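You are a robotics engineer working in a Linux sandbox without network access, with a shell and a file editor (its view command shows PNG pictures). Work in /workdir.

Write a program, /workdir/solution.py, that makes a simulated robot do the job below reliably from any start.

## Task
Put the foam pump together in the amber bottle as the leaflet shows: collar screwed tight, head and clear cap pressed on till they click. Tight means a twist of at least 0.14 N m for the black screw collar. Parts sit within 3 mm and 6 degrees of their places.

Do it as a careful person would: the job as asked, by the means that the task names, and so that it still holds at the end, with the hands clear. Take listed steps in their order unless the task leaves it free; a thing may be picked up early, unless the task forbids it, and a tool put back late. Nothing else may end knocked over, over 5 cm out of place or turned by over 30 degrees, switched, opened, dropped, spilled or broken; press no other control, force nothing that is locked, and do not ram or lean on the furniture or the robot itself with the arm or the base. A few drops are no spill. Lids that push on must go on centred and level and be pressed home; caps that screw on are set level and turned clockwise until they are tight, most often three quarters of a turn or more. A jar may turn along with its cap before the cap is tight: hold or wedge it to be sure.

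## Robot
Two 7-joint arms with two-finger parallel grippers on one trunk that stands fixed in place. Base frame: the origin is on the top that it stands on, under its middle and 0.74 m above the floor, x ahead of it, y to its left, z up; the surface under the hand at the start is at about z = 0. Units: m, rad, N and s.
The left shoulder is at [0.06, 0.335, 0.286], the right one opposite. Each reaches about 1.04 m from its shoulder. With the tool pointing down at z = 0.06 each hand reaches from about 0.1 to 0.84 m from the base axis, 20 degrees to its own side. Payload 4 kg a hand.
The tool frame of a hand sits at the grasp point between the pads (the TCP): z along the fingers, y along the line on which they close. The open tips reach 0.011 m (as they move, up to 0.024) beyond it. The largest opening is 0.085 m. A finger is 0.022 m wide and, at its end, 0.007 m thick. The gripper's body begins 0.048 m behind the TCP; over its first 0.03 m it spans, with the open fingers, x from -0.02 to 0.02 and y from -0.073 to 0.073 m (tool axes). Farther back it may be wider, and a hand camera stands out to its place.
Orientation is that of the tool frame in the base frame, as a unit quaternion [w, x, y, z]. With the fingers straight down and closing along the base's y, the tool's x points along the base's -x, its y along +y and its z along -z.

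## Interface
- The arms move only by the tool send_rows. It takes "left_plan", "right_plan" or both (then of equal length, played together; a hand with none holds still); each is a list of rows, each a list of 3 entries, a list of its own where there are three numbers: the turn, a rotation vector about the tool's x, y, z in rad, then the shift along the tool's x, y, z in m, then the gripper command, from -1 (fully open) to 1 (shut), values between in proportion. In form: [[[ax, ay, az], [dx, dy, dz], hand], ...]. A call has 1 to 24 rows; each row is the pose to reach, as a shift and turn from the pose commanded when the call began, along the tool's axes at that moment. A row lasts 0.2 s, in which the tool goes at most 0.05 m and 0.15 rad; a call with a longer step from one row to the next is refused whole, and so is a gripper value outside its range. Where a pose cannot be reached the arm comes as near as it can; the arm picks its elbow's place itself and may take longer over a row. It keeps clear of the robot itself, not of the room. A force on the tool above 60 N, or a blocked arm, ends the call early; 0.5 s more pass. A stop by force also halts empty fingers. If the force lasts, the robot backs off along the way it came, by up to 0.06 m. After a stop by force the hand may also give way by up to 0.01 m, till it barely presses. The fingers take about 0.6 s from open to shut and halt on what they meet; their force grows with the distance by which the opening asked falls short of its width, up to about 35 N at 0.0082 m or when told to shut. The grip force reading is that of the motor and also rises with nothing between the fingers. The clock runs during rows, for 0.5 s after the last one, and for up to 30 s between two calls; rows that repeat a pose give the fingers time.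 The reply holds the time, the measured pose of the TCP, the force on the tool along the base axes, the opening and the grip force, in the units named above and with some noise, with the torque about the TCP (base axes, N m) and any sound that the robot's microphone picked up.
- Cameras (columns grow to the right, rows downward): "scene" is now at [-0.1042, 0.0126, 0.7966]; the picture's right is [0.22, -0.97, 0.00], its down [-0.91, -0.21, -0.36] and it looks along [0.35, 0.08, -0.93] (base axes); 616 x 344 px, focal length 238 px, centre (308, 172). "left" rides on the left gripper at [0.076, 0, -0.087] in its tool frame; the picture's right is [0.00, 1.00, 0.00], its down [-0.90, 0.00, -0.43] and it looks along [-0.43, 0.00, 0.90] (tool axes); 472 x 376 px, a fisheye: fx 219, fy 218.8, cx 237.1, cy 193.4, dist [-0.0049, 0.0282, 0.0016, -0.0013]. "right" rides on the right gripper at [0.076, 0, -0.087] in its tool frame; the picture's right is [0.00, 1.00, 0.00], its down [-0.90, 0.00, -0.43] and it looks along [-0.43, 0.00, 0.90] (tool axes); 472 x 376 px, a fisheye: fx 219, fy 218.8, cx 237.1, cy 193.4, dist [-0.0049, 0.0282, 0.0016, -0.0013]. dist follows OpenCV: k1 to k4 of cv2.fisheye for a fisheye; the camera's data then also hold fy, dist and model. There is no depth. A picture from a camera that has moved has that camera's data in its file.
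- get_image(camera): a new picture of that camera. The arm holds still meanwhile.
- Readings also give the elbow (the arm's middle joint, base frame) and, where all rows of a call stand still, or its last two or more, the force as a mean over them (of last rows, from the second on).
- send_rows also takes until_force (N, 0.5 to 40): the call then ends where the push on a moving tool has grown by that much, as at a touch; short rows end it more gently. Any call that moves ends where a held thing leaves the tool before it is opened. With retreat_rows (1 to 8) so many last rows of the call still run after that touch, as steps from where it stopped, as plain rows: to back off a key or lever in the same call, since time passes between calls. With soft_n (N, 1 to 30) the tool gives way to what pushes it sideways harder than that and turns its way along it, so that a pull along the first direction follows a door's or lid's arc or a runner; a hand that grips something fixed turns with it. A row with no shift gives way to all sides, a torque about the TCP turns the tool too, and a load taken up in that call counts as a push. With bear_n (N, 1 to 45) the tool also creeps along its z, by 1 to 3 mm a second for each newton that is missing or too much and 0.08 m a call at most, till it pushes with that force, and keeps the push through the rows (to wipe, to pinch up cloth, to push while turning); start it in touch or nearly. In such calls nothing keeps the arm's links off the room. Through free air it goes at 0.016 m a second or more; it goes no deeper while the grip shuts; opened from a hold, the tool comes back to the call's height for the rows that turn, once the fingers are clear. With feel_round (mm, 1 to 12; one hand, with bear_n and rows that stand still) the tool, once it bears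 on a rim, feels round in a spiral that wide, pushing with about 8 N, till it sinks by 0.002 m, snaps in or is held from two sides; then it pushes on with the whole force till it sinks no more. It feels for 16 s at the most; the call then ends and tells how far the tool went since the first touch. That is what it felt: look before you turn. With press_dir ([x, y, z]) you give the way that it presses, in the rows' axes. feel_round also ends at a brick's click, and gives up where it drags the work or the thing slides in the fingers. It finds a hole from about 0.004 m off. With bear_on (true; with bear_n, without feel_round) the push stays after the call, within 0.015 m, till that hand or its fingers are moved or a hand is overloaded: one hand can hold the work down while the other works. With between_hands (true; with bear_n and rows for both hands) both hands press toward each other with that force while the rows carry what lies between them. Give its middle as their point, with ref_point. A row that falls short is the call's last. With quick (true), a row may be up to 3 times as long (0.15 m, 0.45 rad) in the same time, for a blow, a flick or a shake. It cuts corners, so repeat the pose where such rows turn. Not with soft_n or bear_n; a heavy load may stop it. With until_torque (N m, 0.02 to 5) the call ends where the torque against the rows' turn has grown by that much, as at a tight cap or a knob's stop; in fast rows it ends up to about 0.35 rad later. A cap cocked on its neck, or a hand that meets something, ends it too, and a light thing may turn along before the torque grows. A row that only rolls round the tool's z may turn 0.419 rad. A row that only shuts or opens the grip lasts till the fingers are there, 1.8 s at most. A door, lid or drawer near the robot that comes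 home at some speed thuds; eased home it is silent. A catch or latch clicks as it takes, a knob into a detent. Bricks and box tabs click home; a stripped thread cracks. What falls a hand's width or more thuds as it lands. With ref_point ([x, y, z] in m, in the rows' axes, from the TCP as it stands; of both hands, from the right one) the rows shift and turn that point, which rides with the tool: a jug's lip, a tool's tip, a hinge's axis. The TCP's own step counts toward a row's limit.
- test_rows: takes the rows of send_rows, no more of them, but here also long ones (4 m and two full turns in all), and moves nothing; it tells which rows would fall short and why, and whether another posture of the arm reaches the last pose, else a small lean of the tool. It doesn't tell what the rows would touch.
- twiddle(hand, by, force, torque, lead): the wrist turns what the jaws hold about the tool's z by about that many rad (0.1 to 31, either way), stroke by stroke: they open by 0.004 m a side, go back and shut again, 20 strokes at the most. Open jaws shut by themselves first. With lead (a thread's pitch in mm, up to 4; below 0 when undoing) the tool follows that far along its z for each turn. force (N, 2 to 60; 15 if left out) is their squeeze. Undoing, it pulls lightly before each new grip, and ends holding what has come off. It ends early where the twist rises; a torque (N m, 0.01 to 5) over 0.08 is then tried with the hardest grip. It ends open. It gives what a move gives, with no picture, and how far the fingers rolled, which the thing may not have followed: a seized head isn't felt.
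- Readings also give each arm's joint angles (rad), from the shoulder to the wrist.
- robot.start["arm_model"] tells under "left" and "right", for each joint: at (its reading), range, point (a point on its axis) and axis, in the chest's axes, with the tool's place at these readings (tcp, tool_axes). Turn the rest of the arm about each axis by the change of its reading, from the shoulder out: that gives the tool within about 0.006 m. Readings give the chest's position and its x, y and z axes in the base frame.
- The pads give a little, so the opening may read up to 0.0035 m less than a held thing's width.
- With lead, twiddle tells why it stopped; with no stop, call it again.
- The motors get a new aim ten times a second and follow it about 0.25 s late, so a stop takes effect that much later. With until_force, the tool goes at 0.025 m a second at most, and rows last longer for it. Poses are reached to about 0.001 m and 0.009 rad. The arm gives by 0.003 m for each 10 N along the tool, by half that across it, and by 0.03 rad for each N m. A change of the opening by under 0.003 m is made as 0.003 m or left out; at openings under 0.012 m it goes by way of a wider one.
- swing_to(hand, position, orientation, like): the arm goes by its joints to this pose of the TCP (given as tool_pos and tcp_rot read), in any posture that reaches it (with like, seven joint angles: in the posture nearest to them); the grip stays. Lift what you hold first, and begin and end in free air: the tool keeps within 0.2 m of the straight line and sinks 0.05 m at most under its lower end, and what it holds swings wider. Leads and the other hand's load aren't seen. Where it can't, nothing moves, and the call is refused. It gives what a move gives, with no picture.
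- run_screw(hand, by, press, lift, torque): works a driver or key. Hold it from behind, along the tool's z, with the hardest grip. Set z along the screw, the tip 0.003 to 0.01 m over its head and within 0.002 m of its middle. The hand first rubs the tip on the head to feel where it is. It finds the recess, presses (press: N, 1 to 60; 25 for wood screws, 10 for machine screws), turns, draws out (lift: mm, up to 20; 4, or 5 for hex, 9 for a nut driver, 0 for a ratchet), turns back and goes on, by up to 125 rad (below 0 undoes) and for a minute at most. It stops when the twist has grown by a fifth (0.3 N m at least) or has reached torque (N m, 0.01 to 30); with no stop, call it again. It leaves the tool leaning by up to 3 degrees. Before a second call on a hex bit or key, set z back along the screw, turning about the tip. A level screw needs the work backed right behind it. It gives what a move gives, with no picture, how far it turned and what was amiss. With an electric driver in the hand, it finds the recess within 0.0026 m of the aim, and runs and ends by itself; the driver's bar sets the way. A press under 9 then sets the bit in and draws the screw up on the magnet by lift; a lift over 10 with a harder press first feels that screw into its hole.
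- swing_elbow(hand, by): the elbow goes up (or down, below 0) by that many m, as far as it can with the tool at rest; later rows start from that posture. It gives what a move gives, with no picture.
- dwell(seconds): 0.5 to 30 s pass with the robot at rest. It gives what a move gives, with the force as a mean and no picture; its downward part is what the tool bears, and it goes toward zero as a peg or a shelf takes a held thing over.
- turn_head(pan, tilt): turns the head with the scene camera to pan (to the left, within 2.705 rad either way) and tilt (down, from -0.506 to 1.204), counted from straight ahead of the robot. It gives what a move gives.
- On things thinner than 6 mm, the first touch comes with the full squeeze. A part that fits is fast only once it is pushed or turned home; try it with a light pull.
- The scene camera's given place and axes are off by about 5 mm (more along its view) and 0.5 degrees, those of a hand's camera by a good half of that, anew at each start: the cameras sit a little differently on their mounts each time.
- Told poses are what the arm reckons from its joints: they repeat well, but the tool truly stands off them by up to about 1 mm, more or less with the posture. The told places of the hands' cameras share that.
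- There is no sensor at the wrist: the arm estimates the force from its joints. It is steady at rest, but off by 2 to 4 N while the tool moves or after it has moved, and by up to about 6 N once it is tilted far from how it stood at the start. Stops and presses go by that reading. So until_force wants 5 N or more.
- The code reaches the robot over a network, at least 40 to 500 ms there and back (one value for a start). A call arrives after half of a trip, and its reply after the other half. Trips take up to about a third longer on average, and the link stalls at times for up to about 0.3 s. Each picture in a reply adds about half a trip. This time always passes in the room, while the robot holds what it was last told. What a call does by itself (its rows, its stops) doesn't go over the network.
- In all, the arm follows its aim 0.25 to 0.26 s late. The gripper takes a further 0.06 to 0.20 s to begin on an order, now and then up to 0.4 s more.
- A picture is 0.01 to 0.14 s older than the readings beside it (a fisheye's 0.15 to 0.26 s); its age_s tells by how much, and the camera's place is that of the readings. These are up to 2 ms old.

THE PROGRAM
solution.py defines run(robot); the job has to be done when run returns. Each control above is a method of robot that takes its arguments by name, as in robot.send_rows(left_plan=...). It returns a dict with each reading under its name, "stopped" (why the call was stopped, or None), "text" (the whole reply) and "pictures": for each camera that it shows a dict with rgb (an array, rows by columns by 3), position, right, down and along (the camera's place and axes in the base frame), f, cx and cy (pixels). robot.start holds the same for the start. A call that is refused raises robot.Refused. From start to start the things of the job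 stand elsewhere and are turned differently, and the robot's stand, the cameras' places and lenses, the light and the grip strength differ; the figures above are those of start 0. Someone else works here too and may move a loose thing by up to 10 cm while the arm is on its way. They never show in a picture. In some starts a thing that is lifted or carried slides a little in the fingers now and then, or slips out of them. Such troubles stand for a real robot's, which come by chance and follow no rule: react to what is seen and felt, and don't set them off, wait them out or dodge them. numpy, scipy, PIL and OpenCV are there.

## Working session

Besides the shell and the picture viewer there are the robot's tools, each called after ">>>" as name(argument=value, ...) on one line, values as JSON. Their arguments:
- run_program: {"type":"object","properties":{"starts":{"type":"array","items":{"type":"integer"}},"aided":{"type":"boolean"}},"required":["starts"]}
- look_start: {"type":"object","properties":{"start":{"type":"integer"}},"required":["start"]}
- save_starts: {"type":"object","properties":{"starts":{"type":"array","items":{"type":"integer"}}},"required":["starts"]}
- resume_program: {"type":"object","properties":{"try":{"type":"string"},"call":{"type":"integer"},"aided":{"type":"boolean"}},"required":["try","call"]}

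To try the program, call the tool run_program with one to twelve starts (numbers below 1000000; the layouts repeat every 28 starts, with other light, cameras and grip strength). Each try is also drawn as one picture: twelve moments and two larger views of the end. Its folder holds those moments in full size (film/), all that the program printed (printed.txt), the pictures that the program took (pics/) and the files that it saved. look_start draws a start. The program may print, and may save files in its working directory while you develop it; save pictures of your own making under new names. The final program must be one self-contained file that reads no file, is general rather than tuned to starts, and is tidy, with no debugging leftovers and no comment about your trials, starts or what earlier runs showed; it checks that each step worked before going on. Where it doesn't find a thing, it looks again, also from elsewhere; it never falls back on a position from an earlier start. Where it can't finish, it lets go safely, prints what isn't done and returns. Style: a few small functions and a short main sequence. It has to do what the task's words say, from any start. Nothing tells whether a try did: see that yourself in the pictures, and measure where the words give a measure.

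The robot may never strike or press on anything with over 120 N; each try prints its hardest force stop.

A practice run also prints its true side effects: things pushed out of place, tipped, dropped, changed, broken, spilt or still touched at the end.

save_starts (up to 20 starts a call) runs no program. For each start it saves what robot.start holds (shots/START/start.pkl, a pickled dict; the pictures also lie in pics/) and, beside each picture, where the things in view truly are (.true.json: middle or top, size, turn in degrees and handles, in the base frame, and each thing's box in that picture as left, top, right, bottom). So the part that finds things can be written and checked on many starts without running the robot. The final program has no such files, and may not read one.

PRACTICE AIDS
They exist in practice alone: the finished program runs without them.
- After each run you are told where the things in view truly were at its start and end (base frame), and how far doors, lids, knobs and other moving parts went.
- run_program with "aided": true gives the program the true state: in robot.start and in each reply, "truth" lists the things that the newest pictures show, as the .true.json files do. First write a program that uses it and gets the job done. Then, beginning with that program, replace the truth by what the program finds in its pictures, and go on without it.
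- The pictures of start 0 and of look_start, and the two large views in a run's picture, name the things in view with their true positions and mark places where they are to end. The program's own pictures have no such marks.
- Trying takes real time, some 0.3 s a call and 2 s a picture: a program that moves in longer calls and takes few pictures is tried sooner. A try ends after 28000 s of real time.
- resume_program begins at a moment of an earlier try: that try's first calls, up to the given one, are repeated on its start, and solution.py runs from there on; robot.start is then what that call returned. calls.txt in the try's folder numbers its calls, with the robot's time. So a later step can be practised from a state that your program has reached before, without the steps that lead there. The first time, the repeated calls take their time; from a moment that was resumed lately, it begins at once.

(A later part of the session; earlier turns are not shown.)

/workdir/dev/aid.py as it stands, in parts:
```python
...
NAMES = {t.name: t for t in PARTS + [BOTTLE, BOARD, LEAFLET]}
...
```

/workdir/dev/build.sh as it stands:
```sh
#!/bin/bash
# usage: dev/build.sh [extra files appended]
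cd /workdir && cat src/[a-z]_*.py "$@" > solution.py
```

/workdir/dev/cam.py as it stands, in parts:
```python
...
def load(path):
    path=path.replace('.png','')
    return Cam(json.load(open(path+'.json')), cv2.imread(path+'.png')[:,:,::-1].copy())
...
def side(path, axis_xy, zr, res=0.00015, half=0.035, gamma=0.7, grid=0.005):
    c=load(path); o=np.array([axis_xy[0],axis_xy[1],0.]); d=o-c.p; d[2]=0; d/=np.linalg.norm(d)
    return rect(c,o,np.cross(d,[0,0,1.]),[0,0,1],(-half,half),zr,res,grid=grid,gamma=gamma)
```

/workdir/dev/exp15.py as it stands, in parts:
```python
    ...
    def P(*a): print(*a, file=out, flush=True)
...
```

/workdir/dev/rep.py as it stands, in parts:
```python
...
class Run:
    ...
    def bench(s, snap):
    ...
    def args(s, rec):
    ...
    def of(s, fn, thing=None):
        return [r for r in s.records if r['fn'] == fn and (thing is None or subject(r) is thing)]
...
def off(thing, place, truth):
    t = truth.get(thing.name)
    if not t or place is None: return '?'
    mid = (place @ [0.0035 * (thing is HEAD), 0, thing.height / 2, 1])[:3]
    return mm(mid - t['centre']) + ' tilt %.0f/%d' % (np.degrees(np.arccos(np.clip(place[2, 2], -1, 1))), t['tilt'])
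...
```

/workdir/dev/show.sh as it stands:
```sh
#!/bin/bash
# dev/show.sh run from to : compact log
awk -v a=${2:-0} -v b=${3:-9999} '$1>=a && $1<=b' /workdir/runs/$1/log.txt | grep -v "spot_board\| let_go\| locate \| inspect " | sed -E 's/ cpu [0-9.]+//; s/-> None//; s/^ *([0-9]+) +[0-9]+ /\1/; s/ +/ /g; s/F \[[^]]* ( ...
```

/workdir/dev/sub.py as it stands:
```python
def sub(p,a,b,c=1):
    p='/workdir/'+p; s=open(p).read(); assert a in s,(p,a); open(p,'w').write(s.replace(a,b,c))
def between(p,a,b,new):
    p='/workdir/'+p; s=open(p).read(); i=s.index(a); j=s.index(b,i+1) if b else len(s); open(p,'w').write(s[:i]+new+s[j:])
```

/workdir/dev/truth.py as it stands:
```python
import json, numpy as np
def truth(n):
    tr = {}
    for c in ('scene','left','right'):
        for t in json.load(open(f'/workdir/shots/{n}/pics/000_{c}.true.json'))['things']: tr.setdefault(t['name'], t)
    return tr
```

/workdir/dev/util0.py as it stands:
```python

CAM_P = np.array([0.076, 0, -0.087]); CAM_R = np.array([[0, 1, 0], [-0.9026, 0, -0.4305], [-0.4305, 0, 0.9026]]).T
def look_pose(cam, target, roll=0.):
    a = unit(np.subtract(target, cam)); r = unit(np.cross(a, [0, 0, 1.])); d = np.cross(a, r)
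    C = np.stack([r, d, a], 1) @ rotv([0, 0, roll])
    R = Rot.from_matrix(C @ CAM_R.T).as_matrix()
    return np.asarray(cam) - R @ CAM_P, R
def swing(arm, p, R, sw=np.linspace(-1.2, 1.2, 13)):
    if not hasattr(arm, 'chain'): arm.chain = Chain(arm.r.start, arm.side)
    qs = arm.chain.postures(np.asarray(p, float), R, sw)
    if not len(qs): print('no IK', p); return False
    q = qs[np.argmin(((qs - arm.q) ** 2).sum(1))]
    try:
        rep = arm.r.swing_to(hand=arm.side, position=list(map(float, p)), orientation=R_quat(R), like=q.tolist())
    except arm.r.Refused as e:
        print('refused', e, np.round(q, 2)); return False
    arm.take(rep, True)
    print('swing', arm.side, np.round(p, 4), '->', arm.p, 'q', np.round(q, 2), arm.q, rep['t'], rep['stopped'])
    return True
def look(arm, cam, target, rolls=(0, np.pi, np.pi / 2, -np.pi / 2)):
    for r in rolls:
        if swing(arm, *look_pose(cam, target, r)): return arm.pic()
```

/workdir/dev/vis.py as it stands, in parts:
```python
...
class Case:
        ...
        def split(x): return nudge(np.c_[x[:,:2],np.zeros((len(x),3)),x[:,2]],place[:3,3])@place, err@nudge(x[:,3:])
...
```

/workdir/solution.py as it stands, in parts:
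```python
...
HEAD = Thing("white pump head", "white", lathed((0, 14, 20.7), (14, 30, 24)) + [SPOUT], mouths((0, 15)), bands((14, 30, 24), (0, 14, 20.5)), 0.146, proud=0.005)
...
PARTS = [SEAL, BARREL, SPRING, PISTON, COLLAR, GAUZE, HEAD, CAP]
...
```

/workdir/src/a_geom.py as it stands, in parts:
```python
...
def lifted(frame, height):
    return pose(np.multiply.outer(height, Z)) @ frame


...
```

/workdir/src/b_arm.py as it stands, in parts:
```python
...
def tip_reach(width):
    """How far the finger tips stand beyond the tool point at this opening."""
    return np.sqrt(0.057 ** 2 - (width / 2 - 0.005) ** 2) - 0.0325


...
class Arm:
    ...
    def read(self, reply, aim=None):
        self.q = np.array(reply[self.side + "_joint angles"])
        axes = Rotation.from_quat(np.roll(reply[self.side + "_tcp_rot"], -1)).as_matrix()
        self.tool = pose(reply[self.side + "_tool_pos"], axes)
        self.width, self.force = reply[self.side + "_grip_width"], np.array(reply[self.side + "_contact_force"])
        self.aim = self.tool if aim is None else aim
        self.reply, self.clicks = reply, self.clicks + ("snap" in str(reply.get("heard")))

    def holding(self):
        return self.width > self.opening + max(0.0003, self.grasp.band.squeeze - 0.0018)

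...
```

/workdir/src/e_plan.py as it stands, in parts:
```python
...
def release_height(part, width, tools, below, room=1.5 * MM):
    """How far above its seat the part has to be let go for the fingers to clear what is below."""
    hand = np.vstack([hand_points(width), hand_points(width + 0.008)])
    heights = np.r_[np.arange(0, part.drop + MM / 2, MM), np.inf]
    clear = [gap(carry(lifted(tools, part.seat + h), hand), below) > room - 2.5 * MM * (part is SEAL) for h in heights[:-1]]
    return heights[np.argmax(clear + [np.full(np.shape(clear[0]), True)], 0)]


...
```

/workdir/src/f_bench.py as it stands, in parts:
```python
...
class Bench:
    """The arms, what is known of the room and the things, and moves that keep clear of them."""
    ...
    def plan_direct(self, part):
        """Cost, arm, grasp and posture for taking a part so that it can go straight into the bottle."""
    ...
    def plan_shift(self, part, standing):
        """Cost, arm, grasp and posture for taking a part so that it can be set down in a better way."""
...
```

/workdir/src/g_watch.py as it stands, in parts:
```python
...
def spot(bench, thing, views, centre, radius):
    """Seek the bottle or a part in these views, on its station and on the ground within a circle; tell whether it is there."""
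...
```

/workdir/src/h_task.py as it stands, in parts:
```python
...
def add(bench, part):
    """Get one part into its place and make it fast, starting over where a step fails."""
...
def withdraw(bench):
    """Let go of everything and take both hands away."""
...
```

```bash
cd /workdir && cat dev/plantest.py; echo ----; cat /tmp/t9.py; echo ----; cat dev/par.sh; echo ---; sed -n 1,60p dev/ds.py; echo ---; cat dev/vis.py
```

```text
import sys, pickle, time, json, glob
sys.path.insert(0,'/workdir/dev')
from truth import truth
exec(''.join(open(f).read() for f in sorted(glob.glob('/workdir/src/[a-f]_*.py')))+open('/workdir/dev/aid.py').read())
class R: pass
def mk(n, heads={}):
    r=R(); r.start=pickle.load(open(f'/workdir/shots/{n}/start.pkl','rb'))
    return true_bench(r, truth(n).values(), heads)
def desc(p, part, bench):
    if not p: return 'NONE'
    c,arm,g,q=p; T=bench.places[part]@g.tool
    return '%s c%.1f g%.1f tilt%4.0f vert%3.0f h%3.0f op%2.0f'%(arm.side[0],c,g.cost,np.degrees(np.arctan2(-g.tool[2,0],-g.tool[2,2])),np.degrees(np.arccos(-T[2,2])),1000*(g.tool@[0,0,tip_reach(g.band.width)-.01,1])[2],1000*(g.opening-g.band.width)/2)
if __name__=='__main__':
  for n in map(int,sys.argv[1:]):
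    t0=time.time(); b=mk(n)
    print('start',n,[ (np.round(a.chain.forward(b.parking[a][None])[0][0,:3,3],2), np.round(a.clearance(a.q[None],b.solids(),b.other(a).balls(),a.hand()),3)) for a in b.arms], round(time.time()-t0,1))
    for a in b.arms:
        t0=time.time(); so,ot,h=b.solids(),b.other(a).balls(),a.hand()
        path=route(a.chain,a.q,b.parking[a],lambda q:a.clearance(q,so,ot,h),0.025); print('  park',a.side,path and len(path),round(time.time()-t0,1))
        a.q=b.parking[a]; a.tool=a.chain.forward(a.q[None])[0][0]
    for part in PARTS:
        if part in b.places:
            t0=time.time(); p=b.plan_direct(part); s=desc(p,part,b)
            if not p: s+=' | stand '+desc(b.plan_shift(part,True),part,b)+' | lie '+desc(b.plan_shift(part,False),part,b)
            print('  %-20s'%part.name,s,round(time.time()-t0,1)); del b.places[part]
        b.fitted[part]=part.seat
----
exec(open('/workdir/dev/rep.py').read())
for name in ('051_start19', '051_start24', '051_start2', '051_start4'):
  r = Run(name)
  for rec in r.of('spot', HEAD)[:4]:
    b, th, views, c, rad = r.args(rec); ground = ground_of(b)
    ms = matches_of(b, HEAD, views, station_of(b, HEAD))
    f = search(ms, c, rad, ground, count=3); P = rested(HEAD, f.place, ground)
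    roll0 = np.arctan2(P[2, 1], -P[2, 0]); P = P @ turn(Z, -roll0)
    s = [fit(ms, P @ turn(Z, a), freedom(HEAD, MM, 0.03), ground, BLURS[1:], 3).score for a in around(18)]
    print(name, rec['call'], len(views), 'roll %.0f' % np.degrees(roll0), np.round(np.array(s) - s[0]).astype(int), round(s[0]))
----
#!/bin/bash
# dev/par.sh script [starts...]
export OMP_NUM_THREADS=1 OPENBLAS_NUM_THREADS=1; s=$1; shift; a=(${@:-$(seq 0 27)}); e=(); o=()
for i in "${!a[@]}"; do if ((i%2)); then o+=(${a[i]}); else e+=(${a[i]}); fi; done
python3 $s ${e[@]} > /tmp/a.txt & python3 $s ${o[@]} > /tmp/b.txt; wait; sort -s -n -k1,1 /tmp/a.txt /tmp/b.txt
---
import pickle, glob
def dataset(n):
    return pickle.load(open(sorted(glob.glob(f'/workdir/runs/04[0-3]_start{n}/log.pkl'))[-1],'rb'))
---
import sys, pickle, time, json, glob
sys.path.insert(0,'/workdir/dev')
from ds import dataset
from truth import truth as start_truth
exec(''.join(open(f).read() for f in sorted(glob.glob('/workdir/src/[a-f]_*.py')))+open('/workdir/dev/aid.py').read())
np.set_printoptions(precision=3,suppress=True,linewidth=170)
class R: pass
class Case:
    def __init__(s,n):
        s.n=n; s.d=dataset(n); s.log=s.d['log']; r=R(); r.start=s.d['start']; s.bench=Bench(r); s.arms=s.bench.arms
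        if n in (5,19): s.log=s.log[:19 if n==5 else 20]
        s.truth={}
        for e in s.log:
            for t in e['truth']:
                if t['centre'][2]<.5 and t['name'] in NAMES: s.truth.setdefault(NAMES[t['name']],t)
        s.true={k:true_pose(t) for k,t in s.truth.items()}
        if BOARD not in s.true:
            p=s.true[SEAL]; s.true[BOARD]=pose((p@[0.105,0.04,0,1])[:3]*[1,1,0],p[:3,:3])
        B=abs(s.true[BOARD][1,0])<.9; s.table=block(turn(Z, np.pi / 4) @ pose([0.126, -0.211, 0]) if B else pose([0.336, 0.2, 0]), [0.8, 1.22, 1])
    def pose_arms(s,i):
        e=s.log[i]
        for a,q,t,w in zip(s.arms,e['q'],e['tool'],e['width']): a.q,a.tool,a.width=q,t,w
    def balls(s,i):
        s.pose_arms(i); return np.vstack([a.balls() for a in s.arms])
    def tagged(s,*tags): return [i for i,e in enumerate(s.log) if e['tag'] in tags]
    def view(s,i,error=np.eye(4),balls=True):
        b=s.balls(i); return View(s.log[i]['pic'],b if balls else b[:0],error)
def overlay(rgb,view,items,centre=None,half=60,scale=4,others=[]):
    rgb=np.asarray(rgb)
    if centre is None: x0,y0,w,h=0,0,rgb.shape[1],rgb.shape[0]
    else:
        u=view.pixels(np.array([centre]))[0]; x0,y0,w,h=int(u[0])-half,int(u[1])-half,2*half,2*half
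    M=np.array([[scale,0,-x0*scale],[0,scale,-y0*scale]],float)
    im=cv2.warpAffine(np.ascontiguousarray(rgb[:,:,::-1]),M,(int(w*scale),int(h*scale)),flags=cv2.INTER_CUBIC)
    im=(255*(im/255.)**.8).astype(np.uint8)
    for k,(thing,place) in enumerate(items):
        m=Match(thing,view,others); pts,_,_=m.outline(place,0.)
        if not len(pts): continue
        a,b=np.split(view.pixels(pts,place),2); 
        for u in ((a+b)/2-[x0,y0])*scale: cv2.circle(im,(int(u[0]*16),int(u[1]*16)),12,[(0,255,0),(255,0,255),(0,255,255)][k%3],-1,cv2.LINE_AA,4)
    return im
def sheet(ims,cols,out='/tmp/m.png'):
    ims=ims+[0*ims[0]]*(-len(ims)%cols); cv2.imwrite(out,np.vstack([np.hstack(ims[k:k+cols]) for k in range(0,len(ims),cols)]))
def label(im,s): cv2.putText(im,s,(3,13),0,0.45,(0,255,255),1); return im
def bundle(c,side,idx=None,things=None,verbose=False):
    idx=[i for i,e in enumerate(c.log) if e['cam']==side] if idx is None else idx
    if len(idx)>10: idx=idx[::len(idx)//10+1]+idx[1:4:2]
    views=[c.view(i) for i in idx]
    others=MAST+ARM_BASES+[s for k,p in c.true.items() if k not in (BOARD,LEAFLET) and c.truth[k]['tilt']<3 for s in moved(p,k.solids)]
    ms=[Match(BOARD,v,others) for v in views]
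    place,err=c.true[BOARD],np.eye(4)
    for blur,k in ((3.,1),(1.2,.5),(0.,.2),(0.,.1)):
        rel=[v.frame@inv(err)@inv(v.frame) for v in views]
        outs=[m.outline(r@place,blur) for m,r in zip(ms,rel)]
        def split(x): return nudge(np.c_[x[:,:2],np.zeros((len(x),3)),x[:,2]],place[:3,3])@place, err@nudge(x[:,3:])
        def rate(x):
            P,E=split(x); return sum(m.rate(o,m.view.frame@inv(E)@inv(m.view.frame)@P,blur) for m,o in zip(ms,outs))
        x=climb(rate,k*np.array([.002,.002,.01,.002,.002,.002,.005,.005,.005]),10,120)
        q=rate(x[None])[0]/sum(o[1].sum() for o in outs)
        place,err=[a[0] for a in split(x[None])]
    return place,err,q,len(idx)
def vec(E): return np.r_[E[:3,3]*1000,np.degrees(Rotation.from_matrix(E[:3,:3]).as_rotvec())]
def main_side(c): return max(('left','right'),key=lambda s:sum(e['cam']==s for e in c.log))
import os
CAL={k:v for f in (0,1) if os.path.exists(f'/workdir/dev/calib{f}.pkl') for k,v in pickle.load(open(f'/workdir/dev/calib{f}.pkl','rb')).items()}
def tune(make,x0,pairs,steps=(1,.5,.25),span=3,fixed=()):
    x=np.array(x0,float)
    def score(x):
        th=make(x); tot=0
        for m,P in pairs:
            m.thing=th; tot+=m.rate(m.outline(P,0.),P[None],0.)[0]
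        return tot
    for st in steps:
        for j in range(len(x)):
            if j in fixed: continue
            ds=np.arange(-span,span+1)*st; sc=[score(x+d*np.eye(len(x))[j]) for d in ds]; x[j]+=ds[np.argmax(sc)]
    return x,score(x)/len(pairs),score(np.array(x0,float))/len(pairs)
def pad_error(c,s):
    idx=[i for i,e in enumerate(c.log) if e['cam']==s][:3]
    if not idx: return np.eye(4)
    views=[c.view(i,balls=False) for i in idx]
    for v,i in zip(views,idx): v.frame=inv(c.log[i]['tool'][s=='right'])@v.frame
    f=fit([Match(PADS,v,[]) for v in views],np.eye(4),[.003,.003,.003,0,0,.004],blurs=(3.,3.,1.2,0.))
    return inv(views[0].frame)@inv(f.place)@views[0].frame
def disc(centre,radius,pitch):
    g=np.stack(np.meshgrid(*[np.arange(-radius,radius,pitch)]*2,[0]),-1).reshape(-1,3); return g[norm(g,axis=1)<radius]+np.multiply(centre,[1,1,0])
def yaw_of(P): return np.degrees(np.arctan2(P[1,0],P[0,0]))
def setup(n,tags=('survey',)):
    c=Case(n); pl,E=pickle.load(open(f'/tmp/found{n}.pkl','rb')); pl={NAMES[k]:v for k,v in pl.items()}
    idx=c.tagged(*tags); views=[c.view(i,E[c.log[i]['cam']]) for i in idx]
    others=MAST[:3]+ARM_BASES+moved(c.true[LEAFLET],EASEL)+moved(pl[BOARD],BOARD.solids); ground=moved(c.table[0],TOP.solids)+moved(pl[BOARD],BOARD.solids)
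    return c,pl,views,[c.log[i]['pic']['rgb'] for i in idx],others,ground
```

```bash
cd /workdir && cat > /tmp/t20.py <<'EOF'
exec(open('/workdir/dev/rep.py').read())
def desc(p, part, bench):
    if not p: return 'NONE'
    c,arm,g,q=p; T=bench.places[part]@g.tool
    return '%s c%.1f g%.1f tilt%4.0f vert%3.0f h%3.0f op%2.0f'%(arm.side[0],c,g.cost,np.degrees(np.arctan2(-g.tool[2,0],-g.tool[2,2])),np.degrees(np.arccos(-T[2,2])),1000*(g.tool@[0,0,tip_reach(g.band.width)-.01,1])[2],1000*(g.opening-g.band.width)/2)
for name in ('051_start19', '051_start24', '051_start2', '051_start4'):
  r = Run(name)
  rec = r.of('spot', HEAD)[0]
  b, th, views, c, rad = r.args(rec)
  spot(b, HEAD, views, c, rad); P = b.places[HEAD]
  print(name, off(HEAD, P, rec['truth']), 'spout dir', P[:3, 0], 'axis', P[:3,2])
  for part in PARTS[:6]: b.places.pop(part, None); b.fitted[part] = part.seat
  t0 = time.time(); p = b.plan_direct(HEAD); s = desc(p, HEAD, b)
  if not p: s += ' | stand ' + desc(b.plan_shift(HEAD, True), HEAD, b) + ' | lie ' + desc(b.plan_shift(HEAD, False), HEAD, b)
  print('   ', s, round(time.time() - t0, 1))
EOF
OMP_NUM_THREADS=1 python3 /tmp/t20.py
```

```text
051_start19 [1.3 -0.4 -0.4] tilt 90/88 spout dir [-0.916  0.045 -0.398] axis [0.048 0.999 0.004]
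    NONE | stand NONE | lie l c3.3 g2.7 tilt -90 vert 15 h  0 op 9 2.0
051_start24 [-1.5 0.1 -0.4] tilt 89/90 spout dir [-0.697 -0.597 -0.397] axis [-0.655  0.756  0.012]
    l c4.4 g3.4 tilt -60 vert 29 h 10 op 9 0.7
051_start2 [-3.7 0.6 -0.0] tilt 79/90 spout dir [-0.107 -0.848 -0.519] axis [-0.983  0.011  0.185]
    NONE | stand NONE | lie NONE 0.9
051_start4 [1.2 0.1 0.0] tilt 180/180 spout dir [ 0.621  0.784 -0.   ] axis [ 0. -0. -1.]
    NONE | stand NONE | lie r c2.5 g1.5 tilt 120 vert 60 h 14 op 9 13.1
```

```bash
cd /workdir && cat dev/exp15.py | head -40; dev/show.sh 051_start19 230 330 170 | head -70
```

```text
def run(robot):
    np.set_printoptions(precision=2, suppress=True, linewidth=200)
    out = open('log.txt', 'w')
    def P(*a): print(*a, file=out, flush=True)
    bench = true_bench(robot, robot.start['truth'])
    pt = bench.places[BOTTLE][:3, 3] + 0.1 * Z
    for k in range(6):
        plan = bench.plan_look(pt, 0.22, (0.2, 0.9), bench.arms, lambda w: random.uniform(0, 3))
        bench.send(*plan[1:]); arm = plan[1]
        if k % 2: arm.move(arm.aim @ pose([0.03, 0, 0]))
        A = picture_of(bench, arm.side); B = picture_of(bench, arm.side); robot.dwell(seconds=1.5); C = picture_of(bench, arm.side)
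        def sh(a, b):
            g = [np.float32(np.asarray(x['rgb']).mean(2))[90:220, 150:330] for x in (a, b)]
            w = np.eye(2, 3, dtype=np.float32); cv2.findTransformECC(g[0], g[1], w, cv2.MOTION_TRANSLATION); return w[:, 2]
        P(arm.side, A.get('age_s'), 'px A-C', sh(A, C), 'B-C', sh(B, C), 'pos A-C', 1000 * np.subtract(A['position'], C['position']), 'along', 220 * np.subtract(A['along'], C['along']), 'reply-C', 1000 * ((arm.tool @ np.r_[CAMERA_PLACE, 1])[:3] - C['position']))
    P({k: v for k, v in C.items() if k != 'rgb'})
230 grip right [85.0] -> [85.2] gf 0.1 Fz 1.1
237 confirm bottle q0.25/1768 [1.3 0.1 -0.5] tilt 0/0
237 spot_fitted collar -> q0.28/1188 [1.3 0.2 1.1] tilt 1/0 true [0.197, 0.151, 0.119]
237add gauze 
241 spot gauze -> True q0.22/129 [0.5 0.5 -0.0] tilt 0/0
241 pick gauze left g0.6 tilt -0 vert 0 h 22 op 9
242 grip left [27.0] -> [27.1] gf 0.1 Fz -0.1
247 confirm gauze q0.29/76 [-0.4 -0.3 -0.0] tilt 0/0
249 move left touch 6.0 True at [111.4 -125.0 57.3] short [-0.2 0.3 -0.2] Fz 0.3 w [27.1]
250 grip left [6.0] -> [9.2] gf 39.8 Fz 0.4
251 put left 
257 watch_hand left -> 
258 check_hold left q0.33/108 q0.33/108 [0.2 -0.1 -0.3] tilt 0/2
258 confirm bottle q0.22/1487 [0.7 -0.2 -0.5] tilt 0/0
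261 move left touch 6.0 False at [197.5 150.6 186.4] short [-0.2 -0.2 1.9] Fz 1.3 w [9.2]
262 grip left [27.0] -> [26.8] gf 0.0 Fz 0.8
266 swing astray left [ 0.878 -0.103 -0.03 2.222 -0.003 1.021 1.983] [ 1.189 0.035 0.005 2.081 0.137 1.315 -0.208] got [ 0.941 0.042 -0.251 2.075 0.147 1.312 -0.222]
269 confirm bottle q0.23/1645 [-0.3 1.1 -0.5] tilt 0/0
269 spot_fitted gauze -> q0.33/156 [-0.2 1.0 -0.1] tilt 2/0 true [0.198, 0.151, 0.16]
269add head 
273 spot head -> True q0.24/398 [3.5 0.9 -2.3] tilt 88/88
273 pick head left g2.4 tilt 90 vert 15 h 26 op 9
274 grip left [42.0] -> [42.0] gf 0.1 Fz -1.1
276 confirm head q0.30/293 [4.3 0.5 -2.3] tilt 88/88
278 move left touch 6.0 True at [55.4 -145.1 31.6] short [-0.4 -0.3 -0.1] Fz 1.5 w [42.0]
279 grip left [21.0] -> [30.7] gf 48.2 Fz 1.5
280 TRUTH moved head [0.06, -0.156, 0.011] -> [0.057, -0.156, 0.011] tilt 90
280 grip left [42.0] -> [42.4] gf 0.1 Fz 1.2
281 TROUBLE the fingers did not get hold of it
281 recover 
288 spot bottle -> True q0.23/1866 [-0.4 0.2 -0.5] tilt 0/0
292 spot head -> True q0.35/417 [1.0 -0.1 -1.0] tilt 89/90
292 pick head left g2.4 tilt 90 vert 15 h 24 op 9
293 grip left [42.0] -> [42.4] gf 0.0 Fz -0.8
295 confirm head q0.29/333 [0.5 0.7 -1.0] tilt 89/90
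297 move left touch 6.0 True at [56.3 -146.2 31.4] short [0.2 0.4 -0.0] Fz -0.5 w [42.4]
298 grip left [21.0] -> [30.7] gf 45.7 Fz -0.4
299 TRUTH moved head [0.061, -0.157, 0.011] -> [0.058, -0.156, 0.011] tilt 90
299 grip left [42.0] -> [42.4] gf 0.1 Fz -0.7
300 TROUBLE the fingers did not get hold of it
300 recover 
305 spot bottle -> True q0.23/1967 [-1.3 -0.1 -0.5] tilt 0/0
310 spot head -> True q0.35/372 [-1.1 -1.3 -0.8] tilt 90/90
310 pick head left g2.4 tilt 90 vert 15 h 24 op 9
311 grip left [42.0] -> [42.4] gf 0.0 Fz -1.2
313 confirm head q0.29/334 [0.1 0.1 -0.8] tilt 90/90
315 move left touch 6.0 True at [57.3 -146.6 31.0] short [0.2 0.2 -0.3] Fz 1.7 w [42.4]
316 grip left [21.0] -> [30.7] gf 45.8 Fz 1.9
317 grip left [42.0] -> [42.4] gf 0.0 Fz 1.9
318 TROUBLE the fingers did not get hold of it
318 recover 
322 spot bottle -> True q0.19/1969 [-0.2 -0.9 -0.5] tilt 0/0
326 spot head -> True q0.21/361 [-1.1 -0.2 -1.2] tilt 90/89
326 pick head left g2.4 tilt -90 vert 15 h 20 op 9
327 grip left [42.0] -> [42.4] gf 0.1 Fz -0.8
329 confirm head q0.26/243 [-0.8 -0.6 -1.2] tilt 90/89
```

```bash
cd /workdir && head -20 dev/exp13.py; echo ...; head -20 dev/exp14.py; ls runs/051_start19 runs/053_start24; sed -n 265,272p runs/051_start19/calls.txt | cut -c1-150; grep -n "pickle.load\|open(" dev/exp*.py dev/base0.py dev/util0.py dev/aid0.py | cut -c1-170 | head
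```

```text
def run(robot):
    np.set_printoptions(precision=2, suppress=True, linewidth=200)
    out = open('log.txt', 'w')
    def P(*a): print(*a, file=out, flush=True)
    bench = true_bench(robot, robot.start['truth'])
    plan = bench.plan_direct(SEAL); _, arm, grasp, q = plan
    arm.grip(0.02); bench.send(arm, q)
    rep = robot.get_image(camera=arm.side)
    def seal(rep=None):
        t = next(t for t in (rep or arm.reply)['truth'] if t['name'] == SEAL.name); return t
    t = seal(rep); P(t, 'board', np.degrees(np.arctan2(*bench.places[BOARD][1::-1, 0])))
    az0 = np.arctan2(grasp.tool[1, 1], grasp.tool[0, 1])
    z0 = None
    for cmd in (0.007, 0.0085, 0.002):
      for da in np.radians(np.arange(0, 31, 5 if cmd == .007 else 7.5)):
        place = true_pose(t); place[2, 3] = 0.021
        base = pose(place[:3, 3]) @ pose(axes=bench.places[SEAL][:3, :3]) @ turn(Z, da) @ grasp.tool
        arm.move(lifted(base, 0.008))
        ok = arm.move(lifted(base, -0.008), 0.003, 6)
...

def run(robot):
    np.set_printoptions(precision=2, suppress=True, linewidth=200)
    out = open('log.txt', 'w')
    def P(*a): print(*a, file=out, flush=True)
    bench = true_bench(robot, robot.start['truth'])
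    plan = bench.plan_direct(SEAL); _, arm, grasp, q = plan
    arm.grip(0.02); bench.send(arm, q)
    rep = robot.get_image(camera=arm.side)
    def get(th, rep=None): return next(t for t in (rep or arm.reply)['truth'] if t['name'] == th.name)
    t = get(SEAL, rep)
    base = bench.places[SEAL] @ turn(Z, np.radians(15)) @ grasp.tool
    arm.move(lifted(base, 0.008)); arm.move(lifted(base, -0.01), 0.003, 6)
    base = pose([0, 0, arm.aim[2, 3] + 0.0007 - base[2, 3]]) @ base
    arm.move(base); arm.grip(0.007); grasp.tool = inv(bench.places[SEAL]) @ base
    arm.move(lifted(base, 0.05)); arm.part, arm.grasp = SEAL, grasp; del bench.places[SEAL]
    plan = bench.plan_put(arm, SEAL, grasp); bench.send(arm, plan[1]); robot.get_image(camera=arm.side)
    tool = plan[2] @ grasp.tool
    P('in', feel_in(arm, tool, 6), arm.tool[:3, 3] * 1000, get(SEAL)['centre'])
    for k, (cmd, op, deep, da) in enumerate([(7, 13.5, 14, 15), (7, 13.5, 14, 15), (7, 13.5, 14, 0), (7, 13.5, 14, 12), (8.5, 13.5, 14, 15), (8.5, 13.5, 14, 0), (7, 15, 14, 18), (8.5, 13.5, 0, 15), (2, 13.5, 14, 15)]):
runs/051_start19:
calls.txt
film
film.png
log.txt
pics
printed.txt
records.pkl
solution.py

runs/053_start24:
calls.txt
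film
film.png
log.txt
pics
printed.txt
solution.py
265 800.6 s swing_to
266 807.8 s swing_to
267 808.0 s get_image
268 812.1 s swing_to
269 812.3 s get_image
270 817.8 s swing_to
271 818.0 s get_image
272 826.5 s swing_to
dev/exp12.py:38:    pickle.dump(dict(log=log, start={k: v for k, v in robot.start.items() if k != 'pictures'}, pics=robot.start['pictures']), open('log.pkl', 'wb'))
dev/exp13.py:4:    out = open('log.txt', 'w')
dev/exp14.py:4:    out = open('log.txt', 'w')
dev/exp15.py:4:    out = open('log.txt', 'w')
dev/exp7.py:9:    robot.start.update({k: v for k, v in pickle.load(open('/workdir/shots/24/start.pkl', 'rb')).items() if k in ('arm_model', 'chest position')})
dev/exp8.py:21:    pickle.dump(log, open('log.pkl', 'wb'))
dev/exp9.py:8:    robot.start.update({k: v for k, v in pickle.load(open('/workdir/shots/24/start.pkl', 'rb')).items() if k in ('arm_model', 'chest position')})
dev/exp9.py:9:    truth = [t for t in pickle.load(open('/workdir/dev/t24.pkl', 'rb')) if t['name'] in ('amber bottle', 'clear dust cap', 'leaflet', 'pump drying board')]
dev/aid0.py:8:    st = pickle.load(open('/workdir/shots/24/start.pkl', 'rb')) if 'arm_model' not in robot.start else robot.start
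```

```bash
cd /workdir && cat > dev/resume.py <<'EOF'

# ---- dev: go on from an 'add' record of one of the runs listed in dev/resume.txt
def run(robot):
    import pickle
    best = (9, None, None)
    for name in open('/workdir/dev/resume.txt').read().split():
        d = pickle.load(open(f'/workdir/runs/{name}/records.pkl', 'rb'))
        for rec in d['records']:
            if rec['fn'] == 'add':
                miss = max(np.abs(a['q'] - robot.start[a['side'] + '_joint angles']).max() for a in rec['args'][0][1]['arms'])
                if miss < best[0]: best = (miss, rec, d['start'])
    miss, rec, start = best
    robot.start.update({k: start[k] for k in ('arm_model', 'chest position')})
    b, snap = Bench(robot), rec['args'][0][1]
    for k, v in snap.items():
        if k not in ('places', 'fitted', 'parking', 'arms'): setattr(b, k, v)
    b.places = {NAMES[k]: v for k, v in snap['places'].items()}; b.fitted = {NAMES[k]: v for k, v in snap['fitted'].items()}
    b.parking = {a: snap['parking'][a.side] for a in b.arms}
    for a, d in zip(b.arms, snap['arms']):
        d = dict(d); a.chain.low, a.chain.high = d.pop('low'), d.pop('high'); vars(a).update(d); a.part = a.grasp = None
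    STATE['call'] = rec['call']; TRUTH.update(rec['truth']); STATE['bench'] = b; log('RESUMED miss', miss)
    missing = PARTS[PARTS.index(NAMES[rec['args'][1][1]]):]
    if 'EXPERIMENT' in globals(): return EXPERIMENT(b, robot)
    try:
        while missing:
            add(b, missing[0]); del missing[0]
    except Trouble as trouble: print(trouble)
    withdraw(b)
    print('missing', [p.name for p in missing])
EOF
python3 - <<'EOF'
import sys; sys.path.insert(0,'/workdir/dev')
from sub import *
sub('src/e_plan.py','lifted(tools, part.seat + h)','lifted(tools, part.seat + part.proud + h)')
EOF
OMP_NUM_THREADS=1 python3 /tmp/t20.py; grep -n " add " runs/051_start*/log.txt
```

```text
051_start19 [1.3 -0.4 -0.4] tilt 90/88 spout dir [-0.916  0.045 -0.398] axis [0.048 0.999 0.004]
    l c4.0 g2.7 tilt -90 vert 15 h  0 op 9 0.6
051_start24 [-1.5 0.1 -0.4] tilt 90/90 spout dir [-0.697 -0.595 -0.401] axis [-0.651  0.759  0.006]
    l c4.5 g3.5 tilt -60 vert 30 h 10 op 9 1.2
051_start2 [-3.7 0.6 0.0] tilt 79/90 spout dir [-0.108 -0.845 -0.524] axis [-0.982  0.008  0.19 ]
    NONE | stand NONE | lie NONE 1.0
051_start4 [1.3 0.2 0.0] tilt 180/180 spout dir [ 0.629  0.777 -0.   ] axis [ 0. -0. -1.]
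    NONE | stand NONE | lie r c2.7 g1.5 tilt 120 vert 60 h 14 op 9 13.4
runs/051_start19/log.txt:13:  19    60 add seal 
runs/051_start19/log.txt:50:  69   198 add barrel 
runs/051_start19/log.txt:83:  98   276 add spring 
runs/051_start19/log.txt:102: 127   373 add piston 
runs/051_start19/log.txt:142: 179   500 add collar 
runs/051_start19/log.txt:207: 237   729 add gauze 
runs/051_start19/log.txt:226: 269   812 add head 
runs/051_start2/log.txt:13:  19    50 add seal 
runs/051_start2/log.txt:36:  70   188 add barrel 
runs/051_start24/log.txt:13:  25    62 add seal 
runs/051_start24/log.txt:31:  64   199 add barrel 
runs/051_start24/log.txt:50:  94   266 add spring 
runs/051_start24/log.txt:69: 124   347 add piston 
runs/051_start24/log.txt:87: 159   444 add collar 
runs/051_start24/log.txt:122: 239   718 add gauze 
runs/051_start4/log.txt:14:  20    70 add seal 
```

```bash
cd /workdir && python3 - <<'EOF'
import sys; sys.path.insert(0,'/workdir/dev')
from sub import *
sub('dev/resume.py','def run(robot):\n    import pickle\n','_fresh = run\ndef run(robot):\n    import pickle\n    if "arm_model" in robot.start: return _fresh(robot)\n')
EOF
echo "051_start19 051_start24" > dev/resume.txt; dev/build.sh dev/aid.py dev/resume.py dev/hook.py; python3 -c "import solution"
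```

```text
(no output)
```

>>> resume_program(try="051_start19", call=269, aided=true)

```text
start 19: the program ran to its end; ended at 813 s after 0 calls; force stops 0; side effects: none; picture: runs/055_start19/film.png
truly, at the start (base frame, m): amber bottle middle [0.197, 0.152, 0.057], turned -123.0 degrees; neck seal middle [0.112, 0.015, 0.026], turned -90.0 degrees; pump barrel middle [0.192, -0.195, 0.072], turned -90.0 degrees; pump spring middle [0.112, -0.055, 0.035], turned -90.0 degrees; teal piston middle [0.22, 0.098, 0.009], turned -4.0 degrees; yellow gauze insert middle [0.112, -0.125, 0.031], turned -90.0 degrees; black screw collar middle [0.192, -0.055, 0.028], turned -90.0 degrees; white pump head middle [0.057, -0.156, 0.011], turned -177.0 degrees; clear dust cap middle [0.192, -0.125, 0.036], turned -90.0 degrees; leaflet middle [0.435, 0.272, 0.133], turned -89.0 degrees
truly, at the end (base frame, m): amber bottle middle [0.197, 0.151, 0.057], turned -122.0 degrees; teal piston middle [0.197, 0.151, 0.134], turned 21.0 degrees; yellow gauze insert middle [0.198, 0.151, 0.16], turned -45.0 degrees; black screw collar middle [0.197, 0.151, 0.119], turned -157.0 degrees; white pump head middle [0.057, -0.156, 0.011], turned -177.0 degrees; clear dust cap middle [0.192, -0.125, 0.036], turned -90.0 degrees; pump drying board middle [0.152, -0.09, 0.047], turned -90.0 degrees; leaflet middle [0.435, 0.272, 0.133], turned -89.0 degrees
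Traceback (most recent call last):
  File "solution.py", line 1712, in run
    try: _run(Spy(robot))
         ~~~~^^^^^^^^^^^^
  File "solution.py", line 1566, in run
    if "arm_model" in robot.start: return _fresh(robot)
                                          ~~~~~~^^^^^^^
  File "solution.py", line 1506, in run
    calibrate(arm, robot.start["pictures"][arm.side])
                   ~~~~~~~~~~~~~~~~~~~~~~~^^^^^^^^^^
KeyError: 'right'

calls 0 t 812.3 cpu 1
```

```bash
cd /workdir && python3 - <<'EOF'
import sys; sys.path.insert(0,'/workdir/dev')
from sub import *
sub('dev/resume.py','if "arm_model" in robot.start: return','if robot.start.get("t", 9) < 1: return')
EOF
dev/build.sh dev/aid.py dev/resume.py dev/hook.py
```

```text
(no output)
```

>>> resume_program(try="051_start19", call=269, aided=true)

```text
start 19: the program ran to its end; ended at 835 s after 7 calls; force stops 0; side effects: none; picture: runs/056_start19/film.png
truly, at the start (base frame, m): amber bottle middle [0.197, 0.152, 0.057], turned -123.0 degrees; neck seal middle [0.112, 0.015, 0.026], turned -90.0 degrees; pump barrel middle [0.192, -0.195, 0.072], turned -90.0 degrees; pump spring middle [0.112, -0.055, 0.035], turned -90.0 degrees; teal piston middle [0.22, 0.098, 0.009], turned -4.0 degrees; yellow gauze insert middle [0.112, -0.125, 0.031], turned -90.0 degrees; black screw collar middle [0.192, -0.055, 0.028], turned -90.0 degrees; white pump head middle [0.057, -0.156, 0.011], turned -177.0 degrees; clear dust cap middle [0.192, -0.125, 0.036], turned -90.0 degrees; leaflet middle [0.435, 0.272, 0.133], turned -89.0 degrees
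truly, at the end (base frame, m): amber bottle middle [0.197, 0.151, 0.057], turned -122.0 degrees; black screw collar middle [0.197, 0.151, 0.119], turned -157.0 degrees; white pump head middle [0.057, -0.156, 0.011], turned -177.0 degrees; clear dust cap middle [0.192, -0.125, 0.036], turned -90.0 degrees; pump drying board middle [0.152, -0.09, 0.047], turned -90.0 degrees
                       ~~~^^^^^^^^^^^^^^^^^^^^^^^^^^^^^^^^^^^^^^^^^^^^^^^^^^^^^^^^^^^^^^^^^^^^^^^^^^^^^^^^^^^^^^^^^^^^^^^^^^^^^^^
  File "solution.py", line 1609, in <genexpr>
    b = STATE['bench']; held = b and any(a.part is NAMES[t['name']] or norm(a.tool[:3, 3] - t['centre']) < .08 and a.holding() for a in b.arms)
                                                                                                                   ~~~~~~~~~^^
  File "solution.py", line 312, in holding
    return self.width > self.opening + max(0.0003, self.grasp.band.squeeze - 0.0018)
                                                   ^^^^^^^^^^^^^^^
AttributeError: 'NoneType' object has no attribute 'band'

calls 276 t 834.6 cpu 8
```

```bash
cd /workdir && python3 - <<'EOF'
import sys; sys.path.insert(0,'/workdir/dev')
from sub import *
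sub('dev/hook.py','< .08 and a.holding() for','< .08 and a.grasp and a.holding() for')
EOF
dev/build.sh dev/aid.py dev/resume.py dev/hook.py
```

```text
(no output)
```

>>> resume_program(try="051_start19", call=269, aided=true)

```text
start 19: the program ran to its end; ended at 1113 s after 104 calls; force stops 0; side effects: none; picture: runs/057_start19/film.png
truly, at the start (base frame, m): amber bottle middle [0.197, 0.152, 0.057], turned -123.0 degrees; neck seal middle [0.112, 0.015, 0.026], turned -90.0 degrees; pump barrel middle [0.192, -0.195, 0.072], turned -90.0 degrees; pump spring middle [0.112, -0.055, 0.035], turned -90.0 degrees; teal piston middle [0.22, 0.098, 0.009], turned -4.0 degrees; yellow gauze insert middle [0.112, -0.125, 0.031], turned -90.0 degrees; black screw collar middle [0.192, -0.055, 0.028], turned -90.0 degrees; white pump head middle [0.057, -0.156, 0.011], turned -177.0 degrees; clear dust cap middle [0.192, -0.125, 0.036], turned -90.0 degrees; leaflet middle [0.435, 0.272, 0.133], turned -89.0 degrees
truly, at the end (base frame, m): amber bottle middle [0.197, 0.151, 0.057], turned -121.0 degrees; black screw collar middle [0.197, 0.151, 0.119], turned -156.0 degrees; white pump head middle [0.197, 0.154, 0.161], turned -174.0 degrees; clear dust cap middle [0.197, 0.151, 0.156], turned -60.0 degrees
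missing []
calls 373 t 1112.9 cpu 23
```

```bash
cd /workdir && dev/show.sh 057_start19 0 9999 170 | head -90
```

```text
269RESUMED miss 0.0020000000000000018
269add head 
273 spot head -> True q0.31/348 [-0.1 -0.6 -0.3] tilt 90/88
273 pick head left g2.7 tilt -90 vert 15 h 0 op 9
274 grip left [38.5] -> [38.9] gf 0.1 Fz -0.9
276 confirm head q0.45/241 [-1.4 -0.1 -0.3] tilt 90/88
278 move left touch 6.0 True at [52.4 -171.1 31.1] short [-0.3 -0.1 -0.5] Fz 1.8 w [38.9]
279 grip left [17.5] -> [20.4] gf 16.4 Fz 1.6
280 put left 
289 refused swing_to it found no way there; nothing moved
291 refused swing_to it found no way there; nothing moved
291 swing astray left [ 2.578 -0.347 -0.794 1.637 0.911 1.548 -1.573] [ 2.848 1.332 -0.022 2.306 0.689 1.587 -2.638] got [ 2.803 1.127 -0.131 2.222 0.721 1.59 -2.513]
297 watch_hand left -> 
298 check_hold left q0.18/459 [1.3 1.1 -2.0] tilt 0/1
298 confirm bottle q0.18/1106 [0.0 0.7 -0.5] tilt 0/0
301 move left touch 12 True at [177.3 149.8 153.5] short [0.8 0.5 3.7] Fz 13.1 w [20.4]
302 grip left [38.5] -> [38.4] gf 0.0 Fz 3.4
311 confirm bottle q0.20/1768 [1.4 -0.1 -0.5] tilt 0/0
311 spot_fitted head -> q0.38/477 [2.0 -0.0 -2.0] tilt 5/3 true [0.196, 0.154, 0.171]
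311 press_home head 
312 grip right [0.0] -> [0.0] gf 46.2 Fz -1.1
314 confirm bottle q0.20/753 [1.3 -0.7 -0.5] tilt 0/0
316 TRUTH moved head [0.196, 0.154, 0.171] -> [0.196, 0.155, 0.165] tilt 1
316 move right touch 25 False at [198.3 153.9 203.5] short [-0.0 3.6 33.2] Fz 2.1 w [0.0]
318 TRUTH moved head [0.197, 0.154, 0.165] -> [0.196, 0.156, 0.16] tilt 6
318 heard snap
318 move right touch 40 False at [196.9 158.5 199.5] short [-1.4 8.2 29.2] Fz 1. w [0.0]
323 confirm bottle q0.21/1719 [1.5 0.2 -0.5] tilt 0/0
323 spot_fitted head -> q0.42/472 [1.8 0.3 -1.5] tilt 3/4 true [0.197, 0.155, 0.161]
323add cap 
327 spot cap -> True q0.28/572 [0.6 0.9 -0.5] tilt 0/0
327 pick cap left g0.2 tilt -0 vert 0 h 50 op 9
328 grip left [65.0] -> [65.5] gf 0.1 Fz 0.6
333 confirm cap q0.49/235 [-1.3 0.4 -0.5] tilt 0/0
335 move left touch 6.0 True at [190.9 -124.5 70.3] short [0.2 0.1 -0.1] Fz 1.2 w [65.5]
336 grip left [44.0] -> [46.0] gf 11.4 Fz 1.7
337 put left 
342 watch_hand left -> 
343 check_hold left q0.24/512 [0.4 -0.2 -1.3] tilt 0/0
343 confirm bottle q0.20/1231 [0.2 -0.1 -0.5] tilt 0/0
346 move left touch 6.0 False at [196.9 150.8 234.0] short [0.9 -0.1 42.8] Fz -0.1 w [46.0]
349 move left touch 6.0 True at [197.5 150.5 191.1] short [0.2 -0.4 -0.1] Fz 0.7 w [47.3]
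350 grip left [65.0] -> [65.5] gf 0.0 Fz 0.6
356 confirm bottle q0.16/1706 [0.2 -1.1 -0.5] tilt 0/0
356 spot_fitted cap -> q0.34/620 [-0.0 -0.6 -1.9] tilt 1/0 true [0.197, 0.151, 0.157]
356 press_home cap 
357 grip right [0.0] -> [0.0] gf 46.2 Fz -1.4
362 confirm bottle q0.13/763 [1.8 -0.2 -0.5] tilt 0/0
364 heard snap
364 move right touch 25 False at [198.6 152.0 205.7] short [-0.2 1.2 28.9] Fz 1.8 w [0.0]
370 confirm bottle q0.16/1610 [1.6 0.4 -0.5] tilt 0/0
370 spot_fitted cap -> q0.27/493 [1.1 0.4 -2.5] tilt 1/0 true [0.197, 0.151, 0.156]
370withdraw 
373END
```

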